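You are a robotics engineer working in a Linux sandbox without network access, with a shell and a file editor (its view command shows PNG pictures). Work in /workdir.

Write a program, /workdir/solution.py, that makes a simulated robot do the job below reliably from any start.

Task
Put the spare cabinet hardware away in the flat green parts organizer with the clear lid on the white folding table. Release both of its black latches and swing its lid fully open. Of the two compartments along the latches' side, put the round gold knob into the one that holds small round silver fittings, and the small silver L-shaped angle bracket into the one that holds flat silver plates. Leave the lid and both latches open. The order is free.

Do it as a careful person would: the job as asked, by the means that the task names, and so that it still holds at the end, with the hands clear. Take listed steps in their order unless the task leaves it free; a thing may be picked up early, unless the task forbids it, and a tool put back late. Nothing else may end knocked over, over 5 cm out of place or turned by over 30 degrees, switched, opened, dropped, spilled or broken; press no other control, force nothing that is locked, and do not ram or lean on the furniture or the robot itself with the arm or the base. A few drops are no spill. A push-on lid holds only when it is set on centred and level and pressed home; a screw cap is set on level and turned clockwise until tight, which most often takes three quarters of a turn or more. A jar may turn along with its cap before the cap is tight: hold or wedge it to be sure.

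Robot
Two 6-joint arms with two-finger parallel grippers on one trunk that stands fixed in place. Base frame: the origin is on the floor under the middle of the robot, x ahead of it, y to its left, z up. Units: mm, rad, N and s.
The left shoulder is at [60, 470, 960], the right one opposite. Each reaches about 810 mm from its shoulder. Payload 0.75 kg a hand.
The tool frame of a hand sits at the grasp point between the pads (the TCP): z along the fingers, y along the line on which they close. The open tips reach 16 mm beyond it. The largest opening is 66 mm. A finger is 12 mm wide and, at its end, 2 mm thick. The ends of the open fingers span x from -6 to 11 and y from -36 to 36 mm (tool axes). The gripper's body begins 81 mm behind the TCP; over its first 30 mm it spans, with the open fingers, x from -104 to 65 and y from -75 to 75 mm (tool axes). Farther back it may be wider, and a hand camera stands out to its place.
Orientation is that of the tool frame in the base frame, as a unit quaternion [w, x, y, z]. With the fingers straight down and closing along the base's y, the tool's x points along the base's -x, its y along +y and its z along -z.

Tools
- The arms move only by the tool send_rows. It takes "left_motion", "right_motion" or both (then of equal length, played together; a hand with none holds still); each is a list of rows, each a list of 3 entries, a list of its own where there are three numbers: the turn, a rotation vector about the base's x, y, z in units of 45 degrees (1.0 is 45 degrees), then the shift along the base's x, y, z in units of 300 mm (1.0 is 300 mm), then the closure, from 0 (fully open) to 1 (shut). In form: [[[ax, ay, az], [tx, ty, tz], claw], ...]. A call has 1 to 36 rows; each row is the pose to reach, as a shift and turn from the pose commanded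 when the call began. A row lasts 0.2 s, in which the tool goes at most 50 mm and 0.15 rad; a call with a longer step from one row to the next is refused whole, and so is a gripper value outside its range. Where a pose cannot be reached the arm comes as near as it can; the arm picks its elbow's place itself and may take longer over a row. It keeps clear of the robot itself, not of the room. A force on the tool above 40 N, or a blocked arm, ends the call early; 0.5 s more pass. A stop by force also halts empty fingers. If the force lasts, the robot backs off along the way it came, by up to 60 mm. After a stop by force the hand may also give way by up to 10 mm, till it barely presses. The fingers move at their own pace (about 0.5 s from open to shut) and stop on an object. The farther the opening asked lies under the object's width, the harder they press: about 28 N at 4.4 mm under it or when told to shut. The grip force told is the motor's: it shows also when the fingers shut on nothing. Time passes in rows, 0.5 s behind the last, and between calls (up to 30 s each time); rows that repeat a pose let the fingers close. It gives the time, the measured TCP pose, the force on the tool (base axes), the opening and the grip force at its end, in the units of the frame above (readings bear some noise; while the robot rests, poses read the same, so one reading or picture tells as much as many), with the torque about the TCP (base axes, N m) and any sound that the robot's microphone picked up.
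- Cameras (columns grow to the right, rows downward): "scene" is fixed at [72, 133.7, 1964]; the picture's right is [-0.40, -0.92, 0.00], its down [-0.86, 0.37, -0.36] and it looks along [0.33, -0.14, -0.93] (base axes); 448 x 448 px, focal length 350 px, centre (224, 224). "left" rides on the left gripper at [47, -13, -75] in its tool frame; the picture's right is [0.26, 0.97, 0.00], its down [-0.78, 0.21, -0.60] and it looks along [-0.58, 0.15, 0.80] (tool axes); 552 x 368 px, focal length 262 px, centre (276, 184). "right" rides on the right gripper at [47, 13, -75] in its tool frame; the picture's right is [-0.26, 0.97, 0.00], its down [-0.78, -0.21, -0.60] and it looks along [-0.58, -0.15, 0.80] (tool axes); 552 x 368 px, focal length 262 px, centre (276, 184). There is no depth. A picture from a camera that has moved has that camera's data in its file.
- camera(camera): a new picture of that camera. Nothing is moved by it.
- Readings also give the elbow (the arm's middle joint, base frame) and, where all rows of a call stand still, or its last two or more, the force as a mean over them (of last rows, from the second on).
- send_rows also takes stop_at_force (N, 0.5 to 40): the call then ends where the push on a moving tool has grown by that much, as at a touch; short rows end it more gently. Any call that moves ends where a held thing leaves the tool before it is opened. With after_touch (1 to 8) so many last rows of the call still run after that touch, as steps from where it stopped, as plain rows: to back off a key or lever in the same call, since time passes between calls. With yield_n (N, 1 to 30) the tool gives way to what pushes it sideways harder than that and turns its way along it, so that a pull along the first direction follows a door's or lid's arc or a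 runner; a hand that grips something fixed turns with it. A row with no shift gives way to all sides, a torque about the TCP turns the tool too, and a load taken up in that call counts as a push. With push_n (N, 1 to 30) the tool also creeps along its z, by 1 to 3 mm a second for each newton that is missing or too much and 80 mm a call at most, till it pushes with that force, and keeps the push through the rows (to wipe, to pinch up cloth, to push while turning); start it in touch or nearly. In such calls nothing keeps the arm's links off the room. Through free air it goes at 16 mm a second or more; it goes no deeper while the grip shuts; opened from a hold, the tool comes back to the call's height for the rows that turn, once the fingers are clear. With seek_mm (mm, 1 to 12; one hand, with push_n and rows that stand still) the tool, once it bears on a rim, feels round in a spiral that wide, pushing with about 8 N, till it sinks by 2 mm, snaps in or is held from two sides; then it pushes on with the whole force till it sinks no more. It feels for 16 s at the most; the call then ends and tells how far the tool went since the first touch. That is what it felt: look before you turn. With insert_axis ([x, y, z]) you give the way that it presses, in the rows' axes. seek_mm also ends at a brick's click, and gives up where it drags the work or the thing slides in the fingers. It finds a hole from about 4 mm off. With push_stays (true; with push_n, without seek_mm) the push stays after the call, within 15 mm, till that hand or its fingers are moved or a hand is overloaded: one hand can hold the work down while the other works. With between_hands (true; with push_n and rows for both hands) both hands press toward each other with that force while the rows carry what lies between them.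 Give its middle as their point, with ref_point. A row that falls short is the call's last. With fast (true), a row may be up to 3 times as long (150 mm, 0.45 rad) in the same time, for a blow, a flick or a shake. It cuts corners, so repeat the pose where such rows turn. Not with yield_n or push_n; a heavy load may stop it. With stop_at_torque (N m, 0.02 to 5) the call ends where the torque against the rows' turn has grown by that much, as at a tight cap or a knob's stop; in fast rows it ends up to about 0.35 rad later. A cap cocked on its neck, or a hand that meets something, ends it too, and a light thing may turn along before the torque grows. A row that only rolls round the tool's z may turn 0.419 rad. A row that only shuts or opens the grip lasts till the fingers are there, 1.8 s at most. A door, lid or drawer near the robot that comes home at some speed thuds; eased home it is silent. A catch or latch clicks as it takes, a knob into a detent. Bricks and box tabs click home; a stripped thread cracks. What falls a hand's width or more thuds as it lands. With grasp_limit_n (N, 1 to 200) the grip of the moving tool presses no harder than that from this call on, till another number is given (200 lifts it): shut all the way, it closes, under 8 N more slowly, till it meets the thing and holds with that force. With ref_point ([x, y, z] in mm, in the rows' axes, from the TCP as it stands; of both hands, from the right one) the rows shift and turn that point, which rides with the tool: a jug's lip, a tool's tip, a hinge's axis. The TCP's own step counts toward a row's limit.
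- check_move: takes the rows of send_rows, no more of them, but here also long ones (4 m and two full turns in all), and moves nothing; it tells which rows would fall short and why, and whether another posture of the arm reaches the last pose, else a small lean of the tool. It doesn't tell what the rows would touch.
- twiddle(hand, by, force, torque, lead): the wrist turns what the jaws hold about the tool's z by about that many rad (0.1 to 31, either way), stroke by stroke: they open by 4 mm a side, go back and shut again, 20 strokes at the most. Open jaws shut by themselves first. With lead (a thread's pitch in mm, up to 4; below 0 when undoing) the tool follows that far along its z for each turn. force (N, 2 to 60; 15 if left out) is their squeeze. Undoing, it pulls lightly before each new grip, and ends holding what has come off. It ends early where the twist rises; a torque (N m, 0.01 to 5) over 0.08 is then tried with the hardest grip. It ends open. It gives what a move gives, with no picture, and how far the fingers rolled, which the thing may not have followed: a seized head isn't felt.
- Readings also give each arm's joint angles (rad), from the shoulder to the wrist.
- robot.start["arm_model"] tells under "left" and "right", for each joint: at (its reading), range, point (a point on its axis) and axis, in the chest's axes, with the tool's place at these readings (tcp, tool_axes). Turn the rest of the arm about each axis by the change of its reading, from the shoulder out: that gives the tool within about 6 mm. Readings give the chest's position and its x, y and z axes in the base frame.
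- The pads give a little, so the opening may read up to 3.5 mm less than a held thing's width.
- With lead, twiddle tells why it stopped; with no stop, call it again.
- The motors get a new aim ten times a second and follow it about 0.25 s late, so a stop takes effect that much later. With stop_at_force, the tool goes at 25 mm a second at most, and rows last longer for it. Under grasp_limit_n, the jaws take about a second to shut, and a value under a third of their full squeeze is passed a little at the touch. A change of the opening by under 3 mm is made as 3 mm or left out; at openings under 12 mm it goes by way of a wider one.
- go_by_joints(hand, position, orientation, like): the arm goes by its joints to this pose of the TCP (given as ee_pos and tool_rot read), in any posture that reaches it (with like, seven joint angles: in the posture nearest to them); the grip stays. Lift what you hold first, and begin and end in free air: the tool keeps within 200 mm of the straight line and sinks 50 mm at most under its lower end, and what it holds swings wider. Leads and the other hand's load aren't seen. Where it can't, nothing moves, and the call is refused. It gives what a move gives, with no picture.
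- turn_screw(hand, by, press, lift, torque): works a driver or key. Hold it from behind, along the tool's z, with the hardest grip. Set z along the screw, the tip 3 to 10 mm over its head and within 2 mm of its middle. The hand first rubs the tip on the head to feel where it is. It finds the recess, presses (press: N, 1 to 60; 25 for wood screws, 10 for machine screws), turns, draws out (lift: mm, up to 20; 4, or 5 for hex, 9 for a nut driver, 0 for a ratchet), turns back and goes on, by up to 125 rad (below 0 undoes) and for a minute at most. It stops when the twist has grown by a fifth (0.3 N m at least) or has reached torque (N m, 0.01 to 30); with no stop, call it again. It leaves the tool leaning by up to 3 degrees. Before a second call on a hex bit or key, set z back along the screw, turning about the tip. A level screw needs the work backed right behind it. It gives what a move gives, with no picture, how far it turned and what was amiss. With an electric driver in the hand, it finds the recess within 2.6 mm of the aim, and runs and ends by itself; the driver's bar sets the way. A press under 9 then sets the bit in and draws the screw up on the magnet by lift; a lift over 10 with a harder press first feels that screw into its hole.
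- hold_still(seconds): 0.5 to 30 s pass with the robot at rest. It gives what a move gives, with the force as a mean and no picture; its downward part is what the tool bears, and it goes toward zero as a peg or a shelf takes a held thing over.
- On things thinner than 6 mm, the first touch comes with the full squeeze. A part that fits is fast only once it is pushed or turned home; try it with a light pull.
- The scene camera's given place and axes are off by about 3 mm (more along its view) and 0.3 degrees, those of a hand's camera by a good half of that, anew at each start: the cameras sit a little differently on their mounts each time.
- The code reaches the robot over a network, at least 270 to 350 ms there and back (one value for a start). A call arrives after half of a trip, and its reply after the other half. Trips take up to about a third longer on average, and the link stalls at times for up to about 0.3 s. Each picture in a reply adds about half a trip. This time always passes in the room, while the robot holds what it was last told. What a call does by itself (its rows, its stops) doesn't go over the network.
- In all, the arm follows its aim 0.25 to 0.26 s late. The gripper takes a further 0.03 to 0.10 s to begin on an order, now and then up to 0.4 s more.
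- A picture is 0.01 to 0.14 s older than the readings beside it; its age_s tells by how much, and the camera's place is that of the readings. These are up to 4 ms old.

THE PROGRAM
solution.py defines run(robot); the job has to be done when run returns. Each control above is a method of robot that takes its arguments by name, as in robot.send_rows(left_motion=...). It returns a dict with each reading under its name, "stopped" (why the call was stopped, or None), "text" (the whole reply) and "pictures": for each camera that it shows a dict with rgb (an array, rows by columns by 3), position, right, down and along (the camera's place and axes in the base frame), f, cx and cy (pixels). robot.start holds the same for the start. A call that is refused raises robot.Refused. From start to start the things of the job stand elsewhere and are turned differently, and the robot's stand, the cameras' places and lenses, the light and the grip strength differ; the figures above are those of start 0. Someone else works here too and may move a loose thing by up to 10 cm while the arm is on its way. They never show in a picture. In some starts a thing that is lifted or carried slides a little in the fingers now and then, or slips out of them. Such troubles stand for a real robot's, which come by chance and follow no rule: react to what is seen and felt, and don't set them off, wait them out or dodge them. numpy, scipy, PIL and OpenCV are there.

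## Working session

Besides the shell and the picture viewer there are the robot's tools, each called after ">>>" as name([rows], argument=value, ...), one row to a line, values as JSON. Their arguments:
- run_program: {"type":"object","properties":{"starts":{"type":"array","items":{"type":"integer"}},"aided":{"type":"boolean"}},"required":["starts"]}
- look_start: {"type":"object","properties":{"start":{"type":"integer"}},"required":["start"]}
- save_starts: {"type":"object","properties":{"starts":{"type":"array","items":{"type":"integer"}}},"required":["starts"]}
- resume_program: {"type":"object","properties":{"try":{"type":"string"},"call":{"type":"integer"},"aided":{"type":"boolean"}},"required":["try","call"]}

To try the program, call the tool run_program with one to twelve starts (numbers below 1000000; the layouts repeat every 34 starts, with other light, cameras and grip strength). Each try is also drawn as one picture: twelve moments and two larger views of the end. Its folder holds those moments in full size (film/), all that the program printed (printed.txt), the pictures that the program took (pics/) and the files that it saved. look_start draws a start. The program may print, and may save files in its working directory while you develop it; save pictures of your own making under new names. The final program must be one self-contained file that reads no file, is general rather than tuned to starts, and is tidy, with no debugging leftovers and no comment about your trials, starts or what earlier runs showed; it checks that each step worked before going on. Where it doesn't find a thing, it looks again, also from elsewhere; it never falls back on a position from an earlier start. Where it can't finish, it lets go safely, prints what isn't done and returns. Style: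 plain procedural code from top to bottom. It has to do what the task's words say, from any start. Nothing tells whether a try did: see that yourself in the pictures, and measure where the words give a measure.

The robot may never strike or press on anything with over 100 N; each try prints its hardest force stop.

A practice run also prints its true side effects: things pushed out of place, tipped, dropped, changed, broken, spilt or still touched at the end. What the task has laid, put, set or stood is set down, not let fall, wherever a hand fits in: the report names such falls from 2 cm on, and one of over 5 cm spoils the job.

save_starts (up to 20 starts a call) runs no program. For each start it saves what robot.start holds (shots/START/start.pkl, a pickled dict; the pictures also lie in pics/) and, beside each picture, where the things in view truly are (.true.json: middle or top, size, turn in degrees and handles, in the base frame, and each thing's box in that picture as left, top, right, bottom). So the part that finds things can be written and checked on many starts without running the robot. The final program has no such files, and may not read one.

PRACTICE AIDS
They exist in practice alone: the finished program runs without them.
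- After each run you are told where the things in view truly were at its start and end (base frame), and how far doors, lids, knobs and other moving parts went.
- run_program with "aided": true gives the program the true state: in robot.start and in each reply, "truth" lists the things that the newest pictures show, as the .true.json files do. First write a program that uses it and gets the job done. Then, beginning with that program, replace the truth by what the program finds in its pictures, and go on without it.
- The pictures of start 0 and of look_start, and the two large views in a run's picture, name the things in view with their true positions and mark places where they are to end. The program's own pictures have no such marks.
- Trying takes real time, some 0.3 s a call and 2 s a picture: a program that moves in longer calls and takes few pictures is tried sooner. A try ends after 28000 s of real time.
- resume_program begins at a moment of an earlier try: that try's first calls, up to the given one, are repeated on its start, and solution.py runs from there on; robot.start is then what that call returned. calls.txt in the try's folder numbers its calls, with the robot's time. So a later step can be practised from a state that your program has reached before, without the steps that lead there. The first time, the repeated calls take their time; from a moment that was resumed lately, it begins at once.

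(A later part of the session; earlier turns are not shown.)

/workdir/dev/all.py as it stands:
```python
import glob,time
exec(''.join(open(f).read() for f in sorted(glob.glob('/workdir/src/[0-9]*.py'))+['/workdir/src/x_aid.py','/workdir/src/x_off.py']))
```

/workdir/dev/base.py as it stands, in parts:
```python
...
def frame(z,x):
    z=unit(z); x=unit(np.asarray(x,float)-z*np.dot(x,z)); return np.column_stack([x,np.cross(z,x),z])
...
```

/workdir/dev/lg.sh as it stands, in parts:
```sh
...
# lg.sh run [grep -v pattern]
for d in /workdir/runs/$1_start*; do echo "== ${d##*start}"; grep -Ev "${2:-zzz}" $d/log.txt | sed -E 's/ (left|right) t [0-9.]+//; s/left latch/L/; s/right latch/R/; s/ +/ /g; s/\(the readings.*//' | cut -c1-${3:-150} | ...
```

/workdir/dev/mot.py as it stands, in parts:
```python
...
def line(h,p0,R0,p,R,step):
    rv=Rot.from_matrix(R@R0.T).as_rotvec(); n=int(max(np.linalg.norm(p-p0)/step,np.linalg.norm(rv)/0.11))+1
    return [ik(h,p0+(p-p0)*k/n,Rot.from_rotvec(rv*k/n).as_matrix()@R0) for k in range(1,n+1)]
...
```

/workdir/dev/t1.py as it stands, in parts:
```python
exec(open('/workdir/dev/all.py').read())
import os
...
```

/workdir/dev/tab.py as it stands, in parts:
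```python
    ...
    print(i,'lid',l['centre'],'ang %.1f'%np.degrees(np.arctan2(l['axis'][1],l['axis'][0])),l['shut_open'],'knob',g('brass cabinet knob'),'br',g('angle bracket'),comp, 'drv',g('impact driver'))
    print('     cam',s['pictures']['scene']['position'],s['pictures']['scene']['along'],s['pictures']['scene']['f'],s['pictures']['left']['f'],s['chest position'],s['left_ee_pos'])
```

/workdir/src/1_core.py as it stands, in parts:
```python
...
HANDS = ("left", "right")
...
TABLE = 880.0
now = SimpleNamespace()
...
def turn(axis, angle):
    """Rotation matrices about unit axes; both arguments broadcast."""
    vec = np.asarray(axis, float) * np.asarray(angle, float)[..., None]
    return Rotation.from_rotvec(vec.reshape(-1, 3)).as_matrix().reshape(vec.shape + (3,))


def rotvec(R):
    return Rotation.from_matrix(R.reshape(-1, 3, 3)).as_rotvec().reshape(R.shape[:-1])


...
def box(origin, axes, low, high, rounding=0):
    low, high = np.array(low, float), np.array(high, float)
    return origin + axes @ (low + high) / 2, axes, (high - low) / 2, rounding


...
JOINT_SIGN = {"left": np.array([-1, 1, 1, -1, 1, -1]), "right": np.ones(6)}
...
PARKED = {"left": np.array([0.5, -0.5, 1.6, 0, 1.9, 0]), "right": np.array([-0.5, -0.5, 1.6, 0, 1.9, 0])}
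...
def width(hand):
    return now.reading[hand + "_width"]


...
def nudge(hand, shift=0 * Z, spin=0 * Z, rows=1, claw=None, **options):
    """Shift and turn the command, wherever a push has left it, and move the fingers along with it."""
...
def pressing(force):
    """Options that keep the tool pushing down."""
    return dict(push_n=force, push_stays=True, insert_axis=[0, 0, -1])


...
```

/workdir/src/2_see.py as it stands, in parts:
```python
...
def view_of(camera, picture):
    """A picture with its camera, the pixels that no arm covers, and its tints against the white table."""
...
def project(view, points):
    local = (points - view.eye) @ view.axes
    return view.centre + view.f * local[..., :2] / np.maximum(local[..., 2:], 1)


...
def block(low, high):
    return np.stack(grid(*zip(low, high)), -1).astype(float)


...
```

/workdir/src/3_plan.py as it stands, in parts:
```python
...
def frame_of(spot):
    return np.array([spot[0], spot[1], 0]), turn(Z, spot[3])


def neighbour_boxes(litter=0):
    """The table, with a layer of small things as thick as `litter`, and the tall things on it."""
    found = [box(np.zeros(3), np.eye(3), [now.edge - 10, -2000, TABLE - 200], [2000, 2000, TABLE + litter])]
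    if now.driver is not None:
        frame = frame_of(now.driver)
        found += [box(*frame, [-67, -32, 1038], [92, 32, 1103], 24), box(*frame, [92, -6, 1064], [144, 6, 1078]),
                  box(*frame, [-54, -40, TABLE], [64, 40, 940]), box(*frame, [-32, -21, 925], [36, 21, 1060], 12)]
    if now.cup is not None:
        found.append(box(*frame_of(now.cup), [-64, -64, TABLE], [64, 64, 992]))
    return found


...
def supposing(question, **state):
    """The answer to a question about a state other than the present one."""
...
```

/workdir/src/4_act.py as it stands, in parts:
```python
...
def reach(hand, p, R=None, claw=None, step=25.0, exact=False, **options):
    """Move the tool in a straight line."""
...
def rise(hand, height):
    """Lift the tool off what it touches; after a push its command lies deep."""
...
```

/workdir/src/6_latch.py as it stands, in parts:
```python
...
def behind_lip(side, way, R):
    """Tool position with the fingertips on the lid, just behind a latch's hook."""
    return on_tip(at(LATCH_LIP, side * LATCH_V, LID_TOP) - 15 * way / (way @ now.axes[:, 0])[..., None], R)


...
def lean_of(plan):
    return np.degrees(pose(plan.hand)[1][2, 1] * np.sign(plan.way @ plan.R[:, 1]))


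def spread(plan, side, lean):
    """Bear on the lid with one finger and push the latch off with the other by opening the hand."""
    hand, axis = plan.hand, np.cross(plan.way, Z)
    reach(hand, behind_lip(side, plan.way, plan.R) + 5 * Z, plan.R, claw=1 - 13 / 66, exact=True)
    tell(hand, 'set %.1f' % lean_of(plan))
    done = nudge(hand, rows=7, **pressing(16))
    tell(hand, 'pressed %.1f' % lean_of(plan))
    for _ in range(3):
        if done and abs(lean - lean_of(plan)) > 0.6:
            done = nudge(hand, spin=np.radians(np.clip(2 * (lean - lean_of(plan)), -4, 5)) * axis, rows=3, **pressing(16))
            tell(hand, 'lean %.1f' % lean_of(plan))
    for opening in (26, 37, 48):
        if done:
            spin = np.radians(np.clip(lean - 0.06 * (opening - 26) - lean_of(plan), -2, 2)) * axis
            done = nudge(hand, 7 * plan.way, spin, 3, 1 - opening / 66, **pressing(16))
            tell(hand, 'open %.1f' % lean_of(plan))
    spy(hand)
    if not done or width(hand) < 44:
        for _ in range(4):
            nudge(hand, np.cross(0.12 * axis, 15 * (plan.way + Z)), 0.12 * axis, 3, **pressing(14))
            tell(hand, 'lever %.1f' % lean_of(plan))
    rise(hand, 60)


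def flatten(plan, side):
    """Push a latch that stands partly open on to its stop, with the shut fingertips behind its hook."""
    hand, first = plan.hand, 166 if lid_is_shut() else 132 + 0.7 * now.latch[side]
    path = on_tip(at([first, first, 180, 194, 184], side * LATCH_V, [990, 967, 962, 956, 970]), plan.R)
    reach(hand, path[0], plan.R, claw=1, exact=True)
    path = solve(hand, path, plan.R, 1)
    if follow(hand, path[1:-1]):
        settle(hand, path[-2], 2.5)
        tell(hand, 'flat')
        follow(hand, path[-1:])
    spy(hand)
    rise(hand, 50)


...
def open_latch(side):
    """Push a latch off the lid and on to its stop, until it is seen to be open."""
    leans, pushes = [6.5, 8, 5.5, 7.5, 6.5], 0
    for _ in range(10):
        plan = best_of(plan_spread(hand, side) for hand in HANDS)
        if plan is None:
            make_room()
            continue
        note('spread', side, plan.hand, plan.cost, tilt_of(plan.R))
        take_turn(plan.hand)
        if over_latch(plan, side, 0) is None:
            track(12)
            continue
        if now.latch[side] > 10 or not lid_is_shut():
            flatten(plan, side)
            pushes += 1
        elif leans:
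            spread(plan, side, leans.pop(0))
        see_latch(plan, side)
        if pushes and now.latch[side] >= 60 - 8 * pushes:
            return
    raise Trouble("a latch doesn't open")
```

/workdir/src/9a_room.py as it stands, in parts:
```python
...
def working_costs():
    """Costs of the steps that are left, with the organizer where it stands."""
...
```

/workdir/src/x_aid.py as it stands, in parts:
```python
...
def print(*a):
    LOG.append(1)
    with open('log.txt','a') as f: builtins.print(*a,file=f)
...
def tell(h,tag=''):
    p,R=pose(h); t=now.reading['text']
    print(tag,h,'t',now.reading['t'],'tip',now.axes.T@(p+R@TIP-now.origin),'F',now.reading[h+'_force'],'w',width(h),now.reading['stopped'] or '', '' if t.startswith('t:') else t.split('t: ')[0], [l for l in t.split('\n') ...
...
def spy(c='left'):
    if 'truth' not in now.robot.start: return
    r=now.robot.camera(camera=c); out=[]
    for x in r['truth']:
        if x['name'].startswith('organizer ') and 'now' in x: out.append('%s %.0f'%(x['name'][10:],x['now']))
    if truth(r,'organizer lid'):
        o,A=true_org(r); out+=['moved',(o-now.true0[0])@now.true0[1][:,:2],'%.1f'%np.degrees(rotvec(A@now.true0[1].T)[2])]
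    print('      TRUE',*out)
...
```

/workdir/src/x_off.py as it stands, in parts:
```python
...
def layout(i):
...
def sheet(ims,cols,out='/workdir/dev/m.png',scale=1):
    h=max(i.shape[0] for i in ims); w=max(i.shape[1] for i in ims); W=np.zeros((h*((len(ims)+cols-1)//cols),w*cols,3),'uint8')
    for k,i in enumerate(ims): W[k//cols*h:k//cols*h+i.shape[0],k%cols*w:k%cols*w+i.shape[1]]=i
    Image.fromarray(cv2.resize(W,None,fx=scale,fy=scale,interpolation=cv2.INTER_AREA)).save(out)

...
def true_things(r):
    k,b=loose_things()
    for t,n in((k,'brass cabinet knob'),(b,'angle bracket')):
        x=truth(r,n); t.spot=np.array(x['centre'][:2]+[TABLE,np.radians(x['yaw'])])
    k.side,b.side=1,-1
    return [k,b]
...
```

View /workdir/dev/m.png

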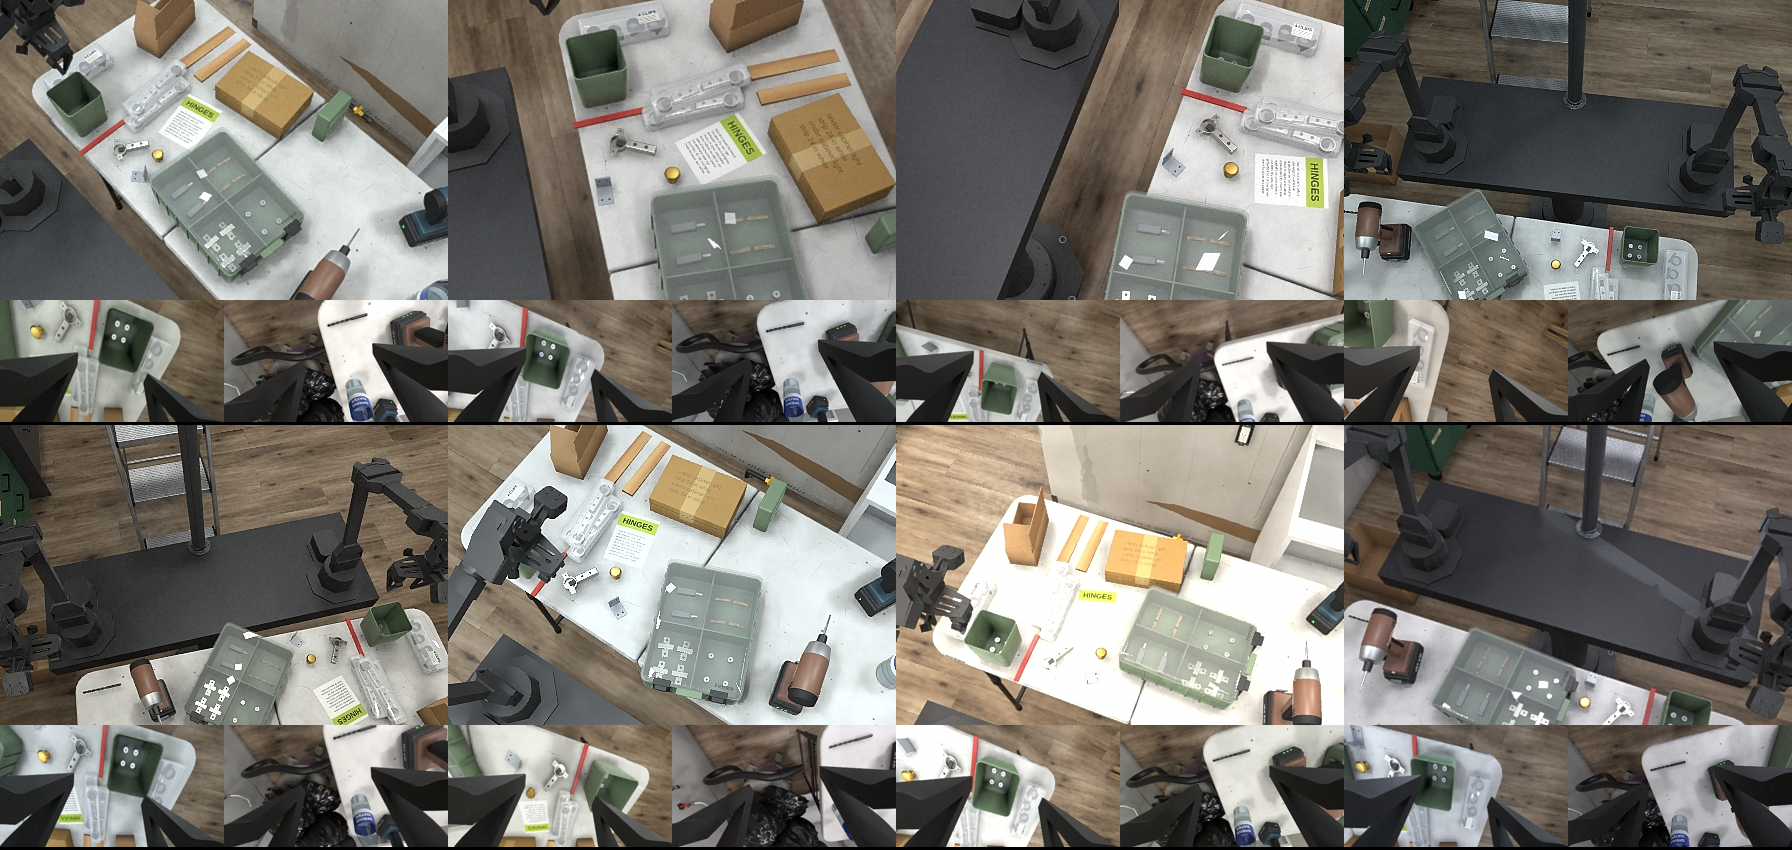

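```bash
cd /workdir; cat > dev/v15.py <<'E'
exec(open('/workdir/dev/all.py').read())
ims=[]
for i in range(102):
    layout(i); st=now.robot.start; v=view_of('scene',st['pictures']['scene']); c=np.array([*now.cup[:2],0])
    B=box(c,np.eye(3),[255,-60,880],[420,170,1040]); pts=block(B[0]-B[2],B[0]+B[2]); px=project(v,pts)
    if px.min()<-10 or px.max()>458: continue
    im=cv2.resize(st['pictures']['scene']['rgb'],None,fx=3,fy=3,interpolation=cv2.INTER_CUBIC)
    for a in range(8):
        for b in range(a):
            if (pts[a]!=pts[b]).sum()==1: cv2.line(im,tuple(((px[a]+.5)*3).astype(int).tolist()),tuple(((px[b]+.5)*3).astype(int).tolist()),(255,0,0) if pts[a][2]+pts[b][2]<1800 else (0,0,255),1)
    m=(px.mean(0)*3).astype(int); im=np.pad(im,((200,200),(200,200),(0,0)))[m[1]:m[1]+400,m[0]:m[0]+400].copy(); cv2.putText(im,'%d %s'%(i,(v.eye-c).round()),(3,15),0,.5,(255,255,0),2); ims.append((np.arctan2(*(v.eye-c-[330,50,0])[:2]),im))
print(len(ims)); ims.sort(key=lambda a:a[0]); sheet([ims[int(k)][1] for k in np.linspace(0,len(ims)-1,8)],4)
E
OMP_NUM_THREADS=1 python dev/v15.py
```

```text
18
```

View /workdir/dev/m.png

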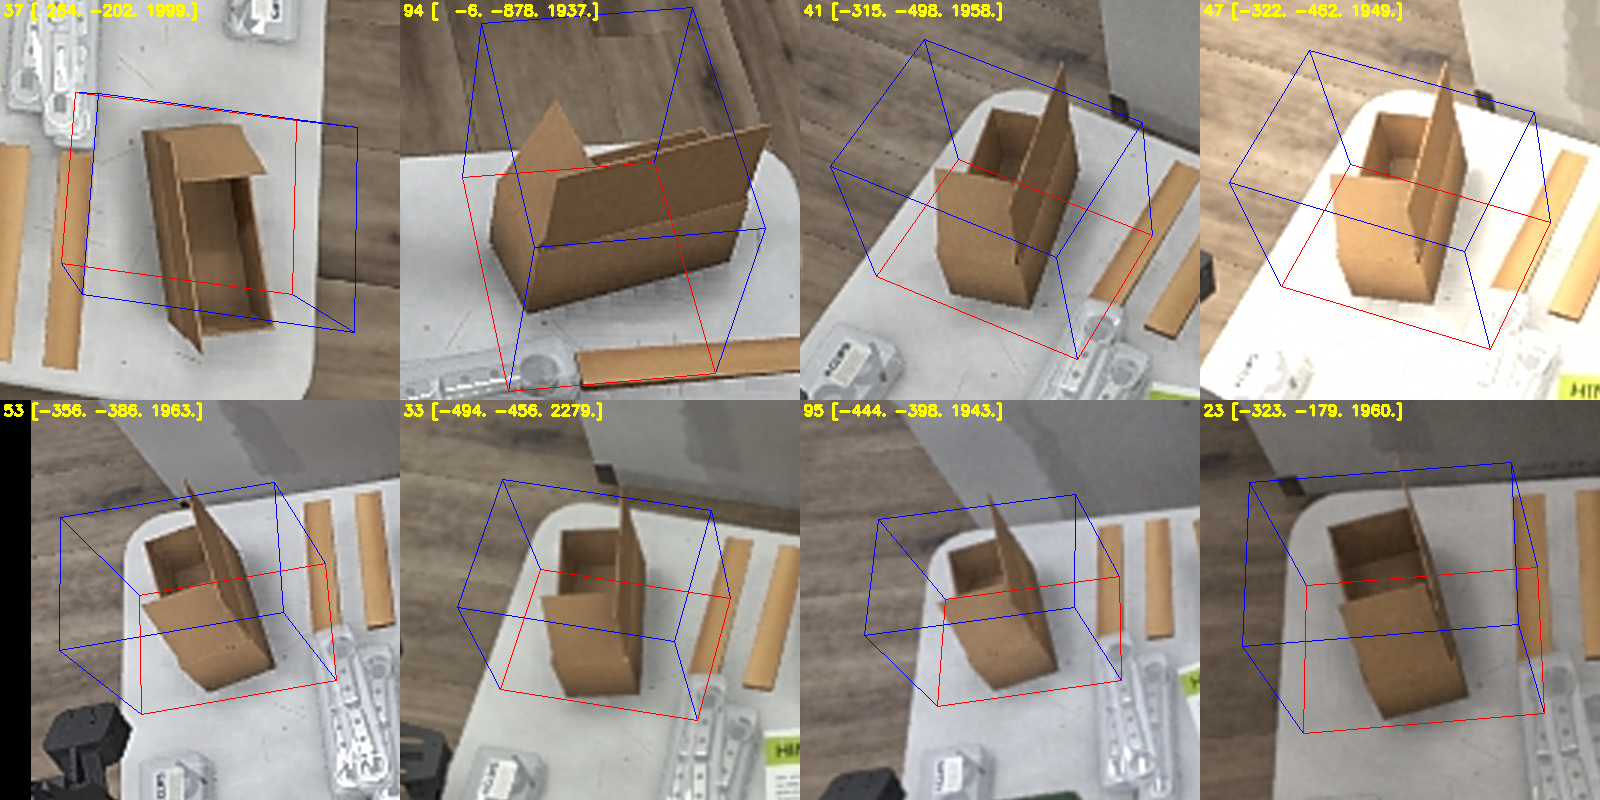

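```bash
cd /workdir; grep -n "" runs/029_start26/log.txt | grep -v "above" | sed -n '8,66p' | cut -c1-130 | sed -E 's/ +/ /g'; echo; grep -vE "sight|above|angles|spot" runs/029_start1/log.txt | sed -n '14,100p' | sed -E 's/ (left|right) t [0-9.]+//; s/left latch/L/; s/right latch/R/; s/ +/ /g; s/stopped in.*/STOP/' | cut -c1-90 | awk '/^(open|lean)/{printf " ; %s %s w%s %s", $1,$2,$(NF-($NF=="STOP")),($NF=="STOP"?"STOP":""); next}{printf "\n%s",$0}' | grep -v ^lever
```

```text
13: sight right [0.94] [ 0. -0.1 -0.2 -0.1 -0.9 0.1 0. 0.2 -0. -0. -0. 0. ]
14: better place knob 73.04 [ 537. -345. 880.]
15: carry knob left 3.25 -8 [252.1 15.6 975. 0.8]
16: spot knob [366.7 264. 880. 0.2] 518.76
17: spot knob [365.9 262.7 880. -0.1] 449.18
18:at thing left t 60.5 tip [-186.6 179.2 885.3] F [13.0, -8.1, -4.9] w 56.0 
19:gripped left t 62.1 tip [-187.3 180. 886. ] F [13.1, -6.9, 0.4] w 28.4 
20:put left t 66.5 tip [-167.7 167.9 1004.4] F [1.8, -1.5, 0.9] w 0.0 stopped in row 6 (left hand): the held thing left the tool;
21: LOST knob [ 370.4 244.2 1019.5]
22: TRUE left latch 0 right latch 0 lid -0 moved [0. 0.] 0.0
24: spot knob [360. 224. 880. -0.3] 265.04
25: carry knob left 10.87 -16 [275.5 -2.6 975. 1.3]
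26: spot knob [363.1 233.4 880. 0.5] 235.16
27: spot knob [362.6 232. 880. 0.5] 212.14
28:at thing left t 86.1 tip [-166.3 152.1 886.1] F [-0.7, -0.4, -7.4] w 55.8 
29:gripped left t 87.7 tip [-165.3 152.3 887.4] F [3.3, -3.4, 0.2] w 19.8 
30: sight left [0.77] [-0.3 0.3 0.1 -0.6 -0. 0.3 -0. -0.1 -0.2 0.1 0.2 0.2]
31:put left t 103.0 tip [-88.7 -86.6 983.5] F [-2.7, 4.5, -7.7] w 19.8 
32: TRUE left latch 0 right latch 0 lid -0 moved [0. 0.] 0.0
33: spot knob [279.1 -11.1 975. 0.3] 217.37
34: delivery knob inf
36: better place knob 42.17 [ 537. -345. 880.]
37: carry knob right 0.90 -8 [ 537. -345. 880. 6.8]
38: spot knob [288. -21.1 975. 0.4] 342.52
39: spot knob [288.4 -22.7 975. 0.1] 320.78
40: carry knob right 0.86 -8 [ 537. -345. 880. 6.8]
41: spot knob [289.4 -21.3 975. 1.1] 359.44
42: spot knob [288.5 -22.1 975. 0. ] 318.72
43:at thing right t 133.0 tip [-68.9 -91.6 983.1] F [-9.3, -19.2, -7.4] w 56.0 
44:gripped right t 134.8 tip [-68.7 -90.8 983.4] F [-6.5, -16.2, -4.8] w 0.0 
45: NOT HELD True
46: LOST knob [ 292.1 -21.6 1033.8]
48: spot knob [301.4 30. 975. 0.1] 193.38
49: carry knob right 3.48 -16 [ 537. -345. 880. 6.8]
50: spot knob [300.9 22.6 975. 0. ] 510.13
51: spot knob [300. 20. 975. -0.] 410.32
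52:at thing right t 161.4 tip [-85.6 -51. 980.3] F [0.5, -1.5, -9.5] w 56.4 
53:gripped right t 163.0 tip [-86.6 -50.4 982.8] F [7.0, 11.1, 0.3] w 31.0 
54:put right t 178.8 tip [ 329.8 -185.1 887. ] F [-9.8, -1.2, 1.9] w 28.8 
55: TRUE left latch 0 right latch 0 lid -0 moved [0. 0.] 0.0
56: spot knob [ 541.4 -339.1 880. 0.4] 505.95
57: delivery knob 27.39
58: delivery bracket inf
60: better place bracket 49.47 [ 447. -375. 880.]
61: carry bracket left 2.27 -8 [252.3 16.4 975. 6.6]
62: spot bracket [288.9 241.1 880. 0.6] 635.02
63: spot bracket [286.1 240.1 880. 0.6] 590.20
64:at thing left t 206.0 tip [-238.6 95.4 891.7] F [7.4, -8.2, -3.2] w 27.8 
65:gripped left t 207.6 tip [-238.1 96. 893.3] F [7.1, -6.7, -0.4] w 1.2 
66: holds 271.45
67: sight left [0.93] [ 0. 0.4 0.3 -0.3 0.4 0.3 0.1 0.1 -0.3 -0.1 -0.1 0.4]
68:put left t 222.1 tip [-130. -99.6 983.7] F [3.6, -9.7, 3.0] w 1.4 
69: TRUE left latch 0 right latch 0 lid -0 moved [0. 0.] 0.0
70: spot bracket [252.5 16.1 975. 0.4] 85.04
72: spot bracket [259.1 14.2 975. 0.3] 531.64
73: delivery bracket inf
75: better place bracket 18.69 [ 447. -375. 880.]
76: carry bracket right 3.36 -8 [ 447. -375. 880. 5.]
77: spot bracket [265.5 9.8 975. 6.6] -50.84


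 slide left [-2.2 -0.4 0. ] 0.48
 spread 1 left 2.85 7.00
set 6.9 tip [128.5 65.4 981.3] F [-1.2, 2.6, -9.1] w 13.3 
pressed 3.9 tip [126.9 64.7 976.2] F [10.4, -12.1, 20.1] w 12.6  ; lean 6.8 w13.3  ; open 6.5 w25.2 STOP
 TRUE L 0 R 0 lid -0 moved [46.2 10.2] 5.2
 latch 1 0.00
 spread 1 left 2.30 7.00
set 7.1 tip [128.7 64.8 982.1] F [2.6, -0.2, -6.7] w 13.3 
pressed 4.1 tip [127.2 63.9 975.1] F [9.3, -14.3, 21.2] w 12.6  ; lean 6.8 w14.1  ; lean 8.6 w13.7  ; open 8.5 w21.8 STOP
 TRUE L 0 R 0 lid -0 moved [33.1 3.5] 6.4
 latch 1 0.00
 spread 1 left 3.23 8.60
set 7.2 tip [129.8 63.8 980.4] F [-2.7, 3.9, -9.7] w 12.9 
pressed 3.9 tip [128.2 63.2 975.1] F [7.6, -14.4, 20.0] w 12.2  ; lean 5.1 w13.3  ; open 4.4 w20.0 STOP
 TRUE L 0 R 0 lid -0 moved [31. 2.7] 6.4
 latch 1 0.00
 spread 1 left 7.57 8.60
set 7.0 tip [130.4 65.4 982. ] F [-2.1, 2.8, -9.6] w 13.3 
pressed 3.5 tip [128.7 64.6 974.7] F [10.4, -16.0, 18.6] w 12.9  ; lean 6.2 w13.7  ; lean 8.0 w14.1  ; open 8.1 w21.5 STOP
 TRUE L 0 R 0 lid -0 moved [19.3 -3. ] 7.0
 latch 1 0.00
 spread 1 left 14.01 21.14
set 6.7 tip [128.4 66. 984.4] F [-3.1, 6.6, -10.0] w 12.6 
pressed 3.8 tip [126.7 66.1 975.2] F [5.3, -15.7, 18.8] w 11.8  ; lean 6.5 w12.9  ; open 6.0 w22.2  ; open 5.6 w38.1  ; open 5.4 w49.6 
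 TRUE L 0 R 28 lid -0 moved [ -1.4 -11.9] 8.6
 latch 1 25.00
 spread 1 left 10.88 21.14
flat tip [195.1 64.1 956.1] F [-8.5, 16.5, -4.9] w 0.0 
 TRUE L 0 R 60 lid -0 moved [ 8.4 -4.8] 6.4
 latch 1 60.00
 spread -1 left 19.60 30.73
set 7.3 tip [127.9 -61.5 978.7] F [12.4, -19.1, 2.5] w 12.9 
pressed 4.9 tip [127.8 -62.1 976.4] F [6.4, -13.6, 18.4] w 12.2  ; lean 7.1 w12.6  ; open 6.2 w21.5  ; open 5.6 w37.4  ; open 4.7 w48.8 
 TRUE L 27 R 60 lid -0 moved [ 5.5 -8.4] 5.7
 latch -1 25.00
 spread -1 left 19.47 30.73
flat tip [196.7 -67.4 961.5] F [-2.4, 2.6, -8.9] w 0.0 
 TRUE L 60 R 60 lid -0 moved [16.3 -8.7] 8.1
 latch -1 60.00
 best pose 37.82 [42.5 7.8 0. ] 6.00
 delivery knob 8.48
 delivery bracket 4.42
 slide left [29.5 13.9 0. ] -1.86
drag tip [ 96.8 60.3 975.5] F [10.9, -15.4, 14.1] w 0.0 
dragged tip [125.7 71.2 975.3] F [13.5, -19.9, 17.2] w 0.0 
 TRUE L 60 R 60 lid -0 moved [37.3 14.6] 2.9
 slide left [ 5.3 -5.9 0. ] 3.10
drag tip [-102.1 -32.7 972.4] F [12.1, 12.5, 15.2] w 0.0 
dragged tip [-95.5 -43.5 972.5] F [-17.4, -16.4, 11.9] w 0.0 
 TRUE L 60 R 60 lid -0 moved [43.2 6.9] 4.6
 slide left [0.8 1.1 0. ] 1.40
 lift left 2.76 ('tilt', np.int64(34)) ('roll', np.int64(-1)) ('last', np.float64(36.0))
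to tab tip [182. -5.7 978.2] F [2.7, -2.2, 6.7] w 65.9 
```

```bash
cd /workdir; grep -E "^(pressed|lean|open|lever)" runs/029_start1/log.txt | head -24| sed -E 's/ (left|right) t / /; s/ +/ /g' | cut -c1-260 | awk '{ if (length($0)>110 && seen++>1) print substr($0,1,100); else print}'; echo;  grep -E "^(pressed|lean|open|lever)|TRUE|spread" runs/029_start22/log.txt | sed -n '3,42p' | sed -E 's/ (left|right) t / /; s/ +/ /g' | cut -c1-100 | grep -v ^lever;  grep -n "" runs/029_start26/log.txt | sed -n '77,90p' | cut -c1-100
```

```text
pressed 3.9 83.0 tip [126.9 64.7 976.2] F [10.4, -12.1, 20.1] w 12.6 
lean 6.8 84.5 tip [127.1 64.4 976.3] F [-7.7, 13.3, 12.0] w 13.3 
open 6.5 85.9 tip [128.5 64.3 977.7] F [-6.7, 8.8, -5.1] w 25.2 stopped in row 3 (left hand): the force on the tool passed its limit at 40 N (the readings are from after the stop); the commanded pose is now the measured one 
lever 11.6 87.9 tip [128.6 64.9 977.9] F [-10.7, 16.2, 7.1] w 25.2 
lever 16.8 89.4 tip [127.8 64.9 980. ] F [-12.3, 18.9, 13.5] w 24.8 
lever 22.5 90.9 tip [127.4 65.1 980.2] F [-13.6, 21.7, 17.7] w 24.4 
lever 28.2 92.5 tip [127.2 65.2 981.6] F [-10.9, 18.7, 20.7] w 25.2 
pressed 4.1 109.4 tip [127.2 63.9 975.1] F [9.3, -14.3, 21.2] w 12.6 
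lean 6.8 110.9 tip [127.4 64.2 976.1] F [-7.8, 12.1, 10.1] w 14.1 
lean 8.6 112.4 tip [127.6 64.3 975.5] F [-9.0, 14.9, 14.4] w 13.7 
open 8.5 113.6 tip [129. 64.1 977.5] F [-8.5, 15.4, -5.8] w 21.8 stopped in row 2 (left hand): the force on the tool passed its limit at 40 N (the readings are from after the stop); the commanded pose is now the measured one 
lever 13.3 115.6 tip [129.7 63.3 978. ] F [-11.6, 18.1, 4.8] w 24.8 
lever 18.5 117.1 tip [128.7 63.8 978.9] F [-14.4, 23.7, 14.2] w 24.1 
lever 18.8 118.1 tip [129.4 63.5 979.6] F [-6.9, 11.1, -2.7] w 25.2 stopped in row 1 (left hand): th
lever 22.9 119.8 tip [129. 63.2 980.7] F [-9.8, 18.3, 4.8] w 25.2 
pressed 3.9 136.2 tip [128.2 63.2 975.1] F [7.6, -14.4, 20.0] w 12.2 
lean 5.1 137.7 tip [128.8 62.9 975.5] F [-9.3, 13.1, 9.8] w 13.3 
open 4.4 139.4 tip [129. 62.9 976. ] F [-5.4, 9.3, -2.9] w 20.0 stopped in row 3 (left hand): the fo
lever 8.9 141.4 tip [128.4 62.4 977.9] F [-10.3, 17.0, 6.1] w 25.2 
lever 14.2 142.9 tip [128.1 62.1 978.9] F [-12.2, 19.1, 14.0] w 25.2 
lever 20.0 144.4 tip [127.1 63.2 979.4] F [-12.3, 22.6, 16.2] w 24.4 
lever 25.7 145.9 tip [126.8 62.9 981.4] F [-13.2, 24.6, 17.2] w 24.8 
pressed 3.5 162.9 tip [128.7 64.6 974.7] F [10.4, -16.0, 18.6] w 12.9 
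lean 6.2 164.5 tip [128.8 65. 975.4] F [-9.2, 13.9, 11.1] w 13.7 

 TRUE left latch 0 right latch 0 lid -0 moved [0. 0.] 0.0
 TRUE left latch 0 right latch 0 lid -0 moved [-33.4 -44.1] -12.6
 TRUE left latch 0 right latch 0 lid -0 moved [-28.4 -25. ] -19.6
 spread 1 right 17.48 30.73
pressed 4.2 233.1 tip [126.8 65.4 979.9] F [8.7, 11.8, 17.8] w 12.7 
lean 7.1 234.6 tip [126.9 66.1 981.4] F [-14.9, -13.2, 11.7] w 13.1 
open 6.4 236.0 tip [127.8 68. 981.8] F [14.5, 18.3, 27.0] w 20.9 
open 5.6 237.5 tip [133.9 67.4 981.5] F [13.7, 18.2, 24.8] w 37.1 
open 4.6 238.9 tip [139.5 67.2 982.5] F [14.9, 19.7, 24.4] w 49.0 
 TRUE left latch 0 right latch 28 lid -0 moved [-28.8 -22.4] -19.0
 spread 1 right 13.80 25.90
 TRUE left latch 0 right latch 60 lid -0 moved [-17.8 -27.5] -21.4
 spread -1 right 4.88 7.00
pressed 4.5 272.5 tip [129. -64.6 977.7] F [10.0, 11.1, 24.4] w 12.2 
lean 6.9 273.9 tip [129.8 -64. 979.1] F [-10.1, -9.6, 14.1] w 13.1 
open 7.1 275.2 tip [133.4 -63.8 979.9] F [-10.2, -12.1, -6.3] w 25.5 stopped in row 3 (right hand): 
 TRUE left latch 4 right latch 60 lid -0 moved [-19.6 -26.2] -21.4
 spread -1 right 1.74 7.00
pressed 5.2 297.3 tip [132.2 -66.5 977.7] F [10.3, 12.1, 22.5] w 13.0 
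lean 8.6 298.7 tip [133.7 -66.2 978. ] F [-7.7, -9.9, 12.3] w 14.0 
lean 8.3 300.0 tip [133.3 -67. 979.3] F [-7.6, -7.7, -3.4] w 13.5 stopped in row 3 (right hand): the
 TRUE left latch 4 right latch 60 lid -0 moved [-32.2 -12.8] -21.9
 spread -1 right 7.04 8.60
pressed 5.9 321.7 tip [129.3 -61. 979.6] F [1.8, 5.2, 22.8] w 12.1 
open 4.5 323.1 tip [131.6 -59. 979.5] F [10.4, 14.6, 24.6] w 25.5 
open 4.2 324.7 tip [136.2 -58.6 979.9] F [12.2, 17.1, 25.3] w 37.3 
open 3.9 326.1 tip [141.9 -58.6 979.6] F [13.1, 17.0, 26.7] w 49.3 
 TRUE left latch 37 right latch 60 lid -0 moved [-53.1 6.4] -23.8
 spread -1 right 9.63 8.60
 TRUE left latch 60 right latch 60 lid -0 moved [-46.3 -2.3] -22.5
 TRUE left latch 60 right latch 60 lid 1 moved [-45.7 -0.8] -21.9
 TRUE left latch 60 right latch 60 lid 28 moved [-47.9 2. ] -21.4
77:    spot bracket [265.5   9.8 975.    6.6] -50.84
78:    above 0.85 [-0.   0.  -0.  -0.7]
79:    spot bracket [259.1  14.2 975.    0.2] 520.60
80:    carry bracket right 3.10 -8 [ 447.  -375.   880.     4.9]
81:    spot bracket [283.3 -58.7 975.   -0.1] 0.00
82:    above 0.86 [ 0.1  0.1 -0.1 -0.7]
83:    spot bracket [259.1  14.2 975.    0.3] 509.61
84:    carry bracket right 3.36 -8 [ 447. -375.  880.    5.]
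85:    spot bracket [265.8   9.8 975.    0.3] -60.91
86:    above 0.85 [-0.   0.  -0.  -0.6]
87:    spot bracket [259.1  14.2 975.    0.3] 522.57
88:    carry bracket right 3.36 -8 [ 447. -375.  880.    5.]
89:    spot bracket [265.3   8.9 975.    0.3] -88.16
90:    above 0.85 [ 0.   0.  -0.  -0.6]
```

```bash
cd /workdir; for f in runs/0[12]*/log.txt; do awk -v f=$f '/spread/{c=$0} /^pressed/{s=$0; n=0; st=""} /^open/{n++; if($0~/stopped/) st=" STOP"; last=$0; if(n==1) first=$0} /TRUE/{if(s!=""){ split(c,a," "); match(first,/F \[[^]]*\] w [0-9.]*/); F=substr(first,RSTART,RLENGTH); split(first,b," "); print substr(f,6,11),a[2],a[3],"tilt",a[5],"lean",b[2],F,"n",n st,"->",$4,$7; s=""}}' $f; done | tail -75 | sed 's/_start/_/; s/, /,/g'
```

```text
017_25   tilt  lean   n 0 -> 0 0
017_25   tilt  lean   n 0 -> 20 60
017_7/   tilt  lean   n 0 -> 0 0
017_7/   tilt  lean   n 0 -> 9 60
017_9/   tilt  lean   n 0 -> 0 0
017_9/   tilt  lean   n 0 -> 0 60
020_1/   tilt  lean   n 0 -> 0 0
020_1/   tilt  lean 6.1 F [7.2,-19.3,30.2] w 20.4 n 0 -> 0 60
020_1/   tilt  lean 6.4 F [7.8,-17.2,24.6] w 25.9 n 0 -> 25 60
020_13   tilt  lean   n 0 -> 0 0
020_13   tilt  lean 5.0 F [11.9,20.0,32.8] w 26.4 n 0 -> 0 0
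020_13   tilt  lean 5.9 F [11.6,16.4,24.9] w 24.6 n 0 -> 0 0
020_19   tilt  lean   n 0 -> 0 0
020_19   tilt  lean 5.9 F [7.3,-13.7,22.5] w 21.7 n 0 -> 0 29
020_19   tilt  lean 4.7 F [8.6,-14.0,24.8] w 25.5 n 0 -> 0 33
020_19   tilt  lean 6.3 F [8.6,-17.3,24.0] w 22.0 n 0 -> 27 33
020_2/   tilt  lean   n 0 -> 0 0
020_2/   tilt  lean 6.8 F [-14.0,-18.4,15.7] w 25.4 n 0 -> 0 30
020_2/   tilt  lean 4.6 F [-14.1,-21.8,17.1] w 26.3 n 0 -> 0 36
020_2/   tilt  lean 4.1 F [-10.6,-20.6,20.1] w 25.7 n 0 -> 0 36
020_25   tilt  lean   n 0 -> 0 0
020_25   tilt  lean 6.2 F [7.6,5.0,22.9] w 22.1 n 0 -> 0 60
020_25   tilt  lean 6.9 F [8.7,10.0,24.2] w 25.4 n 0 -> 28 60
020_9/   tilt  lean   n 0 -> 0 0
020_9/   tilt  lean 6.0 F [6.4,-21.5,22.9] w 21.5 n 0 -> 0 21
020_9/   tilt  lean 4.6 F [2.4,-13.7,22.1] w 26.1 n 0 -> 0 32
020_9/   tilt  lean 5.5 F [10.3,-18.3,24.4] w 25.8 n 0 -> 0 32
021_11 1 right tilt 30.73 lean   n 0 -> 0 0
021_19 1 left tilt 7.00 lean   n 0 -> 0 0
021_19 -1 left tilt 25.90 lean 5.9 F [4.9,-10.1,24.6] w 25.5 n 0 -> 0 60
021_25 1 right tilt 7.00 lean   n 0 -> 0 0
021_25 -1 right tilt 7.00 lean 6.1 F [9.3,6.0,22.9] w 23.0 n 0 -> 0 60
021_6/ 1 left tilt 7.00 lean   n 0 -> 0 0
021_6/ -1 left tilt 7.00 lean 5.7 F [9.2,-6.2,22.6] w 22.2 n 0 -> 0 60
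022_10 -1 right tilt 7.00 lean   n 0 -> 0 0
022_12 -1 left tilt 7.00 lean   n 0 -> 0 60
022_25 1 right tilt 7.00 lean   n 0 -> 0 0
022_25 -1 right tilt 7.00 lean 6.5 F [4.4,4.6,21.8] w 24.6 n 0 -> 0 60
022_6/ 1 left tilt 7.00 lean   n 0 -> 0 0
022_6/ -1 left tilt 7.00 lean 5.6 F [11.0,-10.5,23.2] w 23.2 n 0 -> 0 60
023_10 1 right tilt 7.00 lean 6.6 F [-0.5,-0.1,3.4] w 21.2 n 1 STOP -> 0 0
023_10 1 right tilt 7.00 lean 8.3 F [12.0,5.2,31.9] w 22.7 n 3 -> 0 21
023_10 -1 right tilt 7.00 lean 6.3 F [9.7,7.7,24.9] w 25.6 n 3 -> 31 60
023_19 1 left tilt 7.00 lean 6.2 F [4.1,-10.8,25.6] w 25.2 n 3 -> 0 30
023_19 -1 left tilt 16.52 lean 5.7 F [11.1,-16.7,24.3] w 22.8 n 3 -> 27 60
023_25 1 right tilt 7.00 lean 5.8 F [11.2,6.5,22.7] w 21.6 n 3 -> 0 22
023_25 -1 right tilt 7.00 lean 6.5 F [5.7,9.0,25.9] w 24.6 n 3 -> 30 60
023_6/ 1 left tilt 7.00 lean 5.8 F [10.4,-11.3,23.5] w 22.2 n 3 -> 0 26
023_6/ -1 left tilt 7.00 lean 7.2 F [7.4,-1.1,27.2] w 23.0 n 3 -> 26 60
028_0/ 1 left tilt 8.60 lean 6.7 F [6.6,-15.7,34.2] w 25.0 n 3 -> 0 28
028_0/ -1 left tilt 25.90 lean 5.7 F [11.4,-19.4,24.6] w 23.0 n 3 -> 26 60
028_1/ 1 left tilt 7.00 lean 4.6 F [11.2,-22.6,24.7] w 20.4 n 3 -> 0 23
028_1/ -1 left tilt 21.14 lean 6.2 F [9.4,-16.5,28.0] w 20.4 n 3 -> 25 60
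028_11 1 right tilt 21.14 lean 5.9 F [9.2,17.5,27.2] w 25.5 n 3 -> 0 29
028_11 -1 right tilt 7.00 lean 6.4 F [9.3,17.1,28.6] w 25.8 n 3 -> 27 60
028_19 1 left tilt 7.00 lean 6.6 F [7.9,-13.7,26.9] w 25.2 n 3 -> 0 31
028_19 -1 left tilt 16.52 lean 5.6 F [10.3,-16.9,22.4] w 23.1 n 3 -> 26 60
029_0/ 1 left tilt 8.60 lean 6.6 F [8.9,-17.0,31.3] w 25.6 n 3 -> 0 29
029_0/ -1 left tilt 25.90 lean 6.1 F [9.5,-16.8,25.1] w 22.9 n 3 -> 27 60
029_1/ 1 left tilt 7.00 lean 6.5 F [-6.7,8.8,-5.1] w 25.2 n 1 STOP -> 0 0
029_1/ 1 left tilt 7.00 lean 8.5 F [-8.5,15.4,-5.8] w 21.8 n 1 STOP -> 0 0
029_1/ 1 left tilt 8.60 lean 4.4 F [-5.4,9.3,-2.9] w 20.0 n 1 STOP -> 0 0
029_1/ 1 left tilt 8.60 lean 8.1 F [-9.9,16.7,-8.2] w 21.5 n 1 STOP -> 0 0
029_1/ 1 left tilt 21.14 lean 6.0 F [7.5,-24.4,29.8] w 22.2 n 3 -> 0 28
029_1/ -1 left tilt 30.73 lean 6.2 F [11.4,-18.2,25.8] w 21.5 n 3 -> 27 60
029_11 1 right tilt 25.90 lean 6.0 F [6.4,16.5,27.4] w 25.5 n 3 -> 0 29
029_11 -1 right tilt 7.00 lean 5.9 F [10.2,20.1,29.7] w 23.6 n 3 -> 27 60
029_19 1 left tilt 7.00 lean 6.7 F [8.9,-14.2,27.9] w 25.9 n 3 -> 0 30
029_19 -1 left tilt 16.52 lean 6.4 F [10.6,-15.8,25.8] w 22.0 n 3 -> 28 60
029_22 1 right tilt 30.73 lean 6.4 F [14.5,18.3,27.0] w 20.9 n 3 -> 0 28
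029_22 -1 right tilt 7.00 lean 7.1 F [-10.2,-12.1,-6.3] w 25.5 n 1 STOP -> 4 60
029_22 -1 right tilt 7.00 lean 7.1 F [-10.2,-12.1,-6.3] w 25.5 n 0 -> 4 60
029_22 -1 right tilt 8.60 lean 4.5 F [10.4,14.6,24.6] w 25.5 n 3 -> 37 60
029_7/ 1 right tilt 25.90 lean 5.6 F [15.6,19.7,26.6] w 20.4 n 3 -> 0 29
029_7/ -1 right tilt 12.19 lean 6.3 F [7.7,13.9,26.8] w 25.3 n 3 -> 28 60
```

```bash
cd /workdir; python - <<'E'
def sub(f,a,b,n=1):
    s=open(f).read(); assert s.count(a)>=1,(f,a); s=s.replace(a,b) if n==0 else s.replace(a,b,n); open(f,'w').write(s)
f='src/3_plan.py'
sub(f,'''    """The table, with a layer of small things as thick as `litter`, and the tall things on it."""''','''    """The table, with a layer of small things as thick as `litter`, and the tall things on it.

    The crowded back corners, behind the driver and the cup, are kept out of as a whole.
    """''')
sub(f,'''box(*frame, [-32, -21, 925], [36, 21, 1060], 12)]
''','''box(*frame, [-32, -21, 925], [36, 21, 1060], 12),
                  box(frame[0], np.eye(3), [126, -400, TABLE], [500, -140, 1135], 20)]
''')
sub(f,'''        found.append(box(*frame_of(now.cup), [-64, -64, TABLE], [64, 64, 992]))
''','''        found += [box(*frame_of(now.cup), [-64, -64, TABLE], [64, 64, 992]),
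                  box(frame_of(now.cup)[0], np.eye(3), [262, -5, TABLE], [560, 250, 1060], 20)]
''')
f='src/6_latch.py'
s=open(f).read()
i,j=s.index('def spread('),s.index('def flatten')
s=s[:i]+'''def spread(plan, side, lean, force):
    """Bear on the lid with one finger and push the latch off with the other by opening the hand.

    Returns False if the force's limit has ended it.
    """
    hand, axis = plan.hand, np.cross(plan.way, Z)
    reach(hand, behind_lip(side, plan.way, plan.R) + 5 * Z, plan.R, claw=1 - 13 / 66, exact=True)
    tell(hand, 'set %.1f' % lean_of(plan))
    done = nudge(hand, rows=7, **pressing(force))
    tell(hand, 'pressed %.1f' % lean_of(plan))
    for _ in range(3):
        if done and abs(lean - lean_of(plan)) > 0.6:
            done = nudge(hand, spin=np.radians(np.clip(2 * (lean - lean_of(plan)), -4, 5)) * axis, rows=3, **pressing(force))
            tell(hand, 'lean %.1f' % lean_of(plan))
    for opening, shift in ((26, 5), (37, 7), (48, 8)):
        if done:
            spin = np.radians(np.clip(lean - 0.06 * (opening - 26) - lean_of(plan), -2, 2)) * axis
            done = nudge(hand, shift * plan.way, spin, 3, 1 - opening / 66, **pressing(force))
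            tell(hand, 'open %.1f' % lean_of(plan))
    spy(hand)
    for _ in range(4):
        if done and width(hand) < 44:
            done = nudge(hand, np.cross(0.12 * axis, 15 * (plan.way + Z)), 0.12 * axis, 3, **pressing(force))
            tell(hand, 'lever %.1f' % lean_of(plan))
    rise(hand, 60)
    return done


'''+s[j:]
s=s.replace('''    leans, pushes = [6.5, 8, 5.5, 7.5, 6.5], 0
    for _ in range(10):''','''    leans, force, pushes = [6.5, 7.5, 5.5, 8, 6.5, 5, 7], 13, 0
    for _ in range(12):''')
s=s.replace('''            spread(plan, side, leans.pop(0))
''','''            force = np.clip(force + (3 if spread(plan, side, leans.pop(0), force) else -3), 8, 19).item()
''')
open(f,'w').write(s)
E
cat > dev/p10.py <<'E'
exec(open('/workdir/dev/all.py').read())
import sys
def setq(hand,q): now.reading=dict(now.reading); now.reading[hand+'_joint angles']=np.insert(q*JOINT_SIGN[hand],2,0).tolist()
i=int(sys.argv[1]); r=layout(i); now.things=true_things(r); now.home=now.origin,now.axes
for h in HANDS: setq(h,PARKED[h])
print(i,'home',now.origin,'front',np.degrees(rotvec(now.axes)[2]),'edge',now.edge,'driver',now.driver)
print('costs: rim lid edge far | e1 sp1 e2 sp2 lift knob bracket swing')
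for dx,dy,yaw in eval(sys.argv[2]):
    o=now.home[0]+[dx,dy,0]; A=turn(Z,np.radians(yaw))@now.home[1]
    print(dx,dy,yaw,np.round(supposing(lambda:list(working_costs()),origin=o,axes=A)).tolist())
E
export OMP_NUM_THREADS=1; python dev/p10.py 3 "[(0,0,0),(-30,30,0),(-40,40,20),(-40,40,40),(-60,60,20),(-30,80,40),(-60,80,50),(-30,120,50),(-60,0,-30),(-40,40,-30),(-70,50,0)]" > dev/a.txt & python dev/p10.py 26 "[(0,0,0),(-30,0,0),(-30,30,0),(0,0,-25),(-30,-20,-25),(-30,0,-45),(0,-20,-50),(-30,30,25),(-30,30,50),(-30,60,0),(-30,-40,-10)]"; wait; cat dev/a.txt
```

```text
26 home [395.2   4.8   0. ] front -38.9275435927923 edge 244.0 driver [ 380.  -250.   880.     0.2]
costs: rim lid edge far | e1 sp1 e2 sp2 lift knob bracket swing
0 0 0 [1.0, 0.0, 0.0, 0.0, 0.0, inf, 0.0, inf, inf, 69.0, 26.0, inf]
-30 0 0 [inf, 0.0, 0.0, 0.0, 0.0, inf, 0.0, 48.0, inf, 33.0, 25.0, inf]
-30 30 0 [0.0, 0.0, 0.0, 6.0, 0.0, 8.0, 0.0, 60.0, inf, 69.0, 26.0, inf]
0 0 -25 [6.0, 0.0, 0.0, 10.0, 0.0, inf, 0.0, inf, inf, 35.0, 25.0, inf]
-30 -20 -25 [inf, 0.0, 0.0, 13.0, 0.0, inf, 0.0, inf, inf, 31.0, 25.0, inf]
-30 0 -45 [0.0, 0.0, 0.0, 30.0, 0.0, 18.0, 0.0, inf, inf, 31.0, 13.0, 7.0]
0 -20 -50 [2.0, 0.0, 0.0, 35.0, 0.0, 33.0, 0.0, inf, inf, 31.0, 16.0, inf]
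-30 30 25 [0.0, 0.0, 0.0, 16.0, 0.0, 31.0, 0.0, 42.0, inf, 6.0, 21.0, inf]
-30 30 50 [0.0, 0.0, 0.0, 41.0, 0.0, 37.0, 0.0, 12.0, inf, 0.0, 16.0, 4.0]
-30 60 0 [0.0, 0.0, 0.0, 19.0, 0.0, 12.0, 0.0, 73.0, inf, 74.0, 28.0, inf]
-30 -40 -10 [inf, 0.0, 0.0, 10.0, 0.0, inf, 0.0, 33.0, inf, 31.0, 25.0, inf]
3 home [ 437.6 -246.     0. ] front 39.28940686250036 edge 294.0 driver [ 430.  -500.   880.     0.2]
costs: rim lid edge far | e1 sp1 e2 sp2 lift knob bracket swing
0 0 0 [0.0, 5.0, 0.0, 0.0, 0.0, inf, 0.0, inf, inf, inf, inf, inf]
-30 30 0 [0.0, 0.0, 0.0, 6.0, 0.0, 51.0, 0.0, 50.0, inf, 41.0, inf, inf]
-40 40 20 [0.0, 2.0, 0.0, 18.0, 0.0, 35.0, 0.0, 26.0, inf, 26.0, inf, inf]
-40 40 40 [0.0, 6.0, 0.0, 38.0, 0.0, 20.0, 0.0, 7.0, 30.0, 0.0, 0.0, 6.0]
-60 60 20 [0.0, 0.0, 0.0, 32.0, 0.0, 36.0, 0.0, 21.0, inf, 16.0, inf, inf]
-30 80 40 [0.0, 0.0, 0.0, 53.0, 0.0, 36.0, 0.0, 19.0, 21.0, 0.0, 4.0, 6.0]
-60 80 50 [0.0, 0.0, 0.0, 70.0, 0.0, 22.0, 0.0, 7.0, 11.0, 0.0, 1.0, 6.0]
-30 120 50 [0.0, 0.0, 0.0, 82.0, 0.0, 37.0, 0.0, 18.0, 13.0, 0.0, 3.0, 6.0]
-60 0 -30 [0.0, 0.0, 0.0, 30.0, 0.0, 6.0, 0.0, 14.0, inf, inf, 25.0, inf]
-40 40 -30 [0.0, 0.0, 0.0, 28.0, 0.0, 19.0, 0.0, 29.0, inf, inf, 5.0, inf]
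-70 50 0 [0.0, 0.0, 4.0, 28.0, 0.0, 38.0, 0.0, 30.0, inf, 24.0, inf, inf]
```

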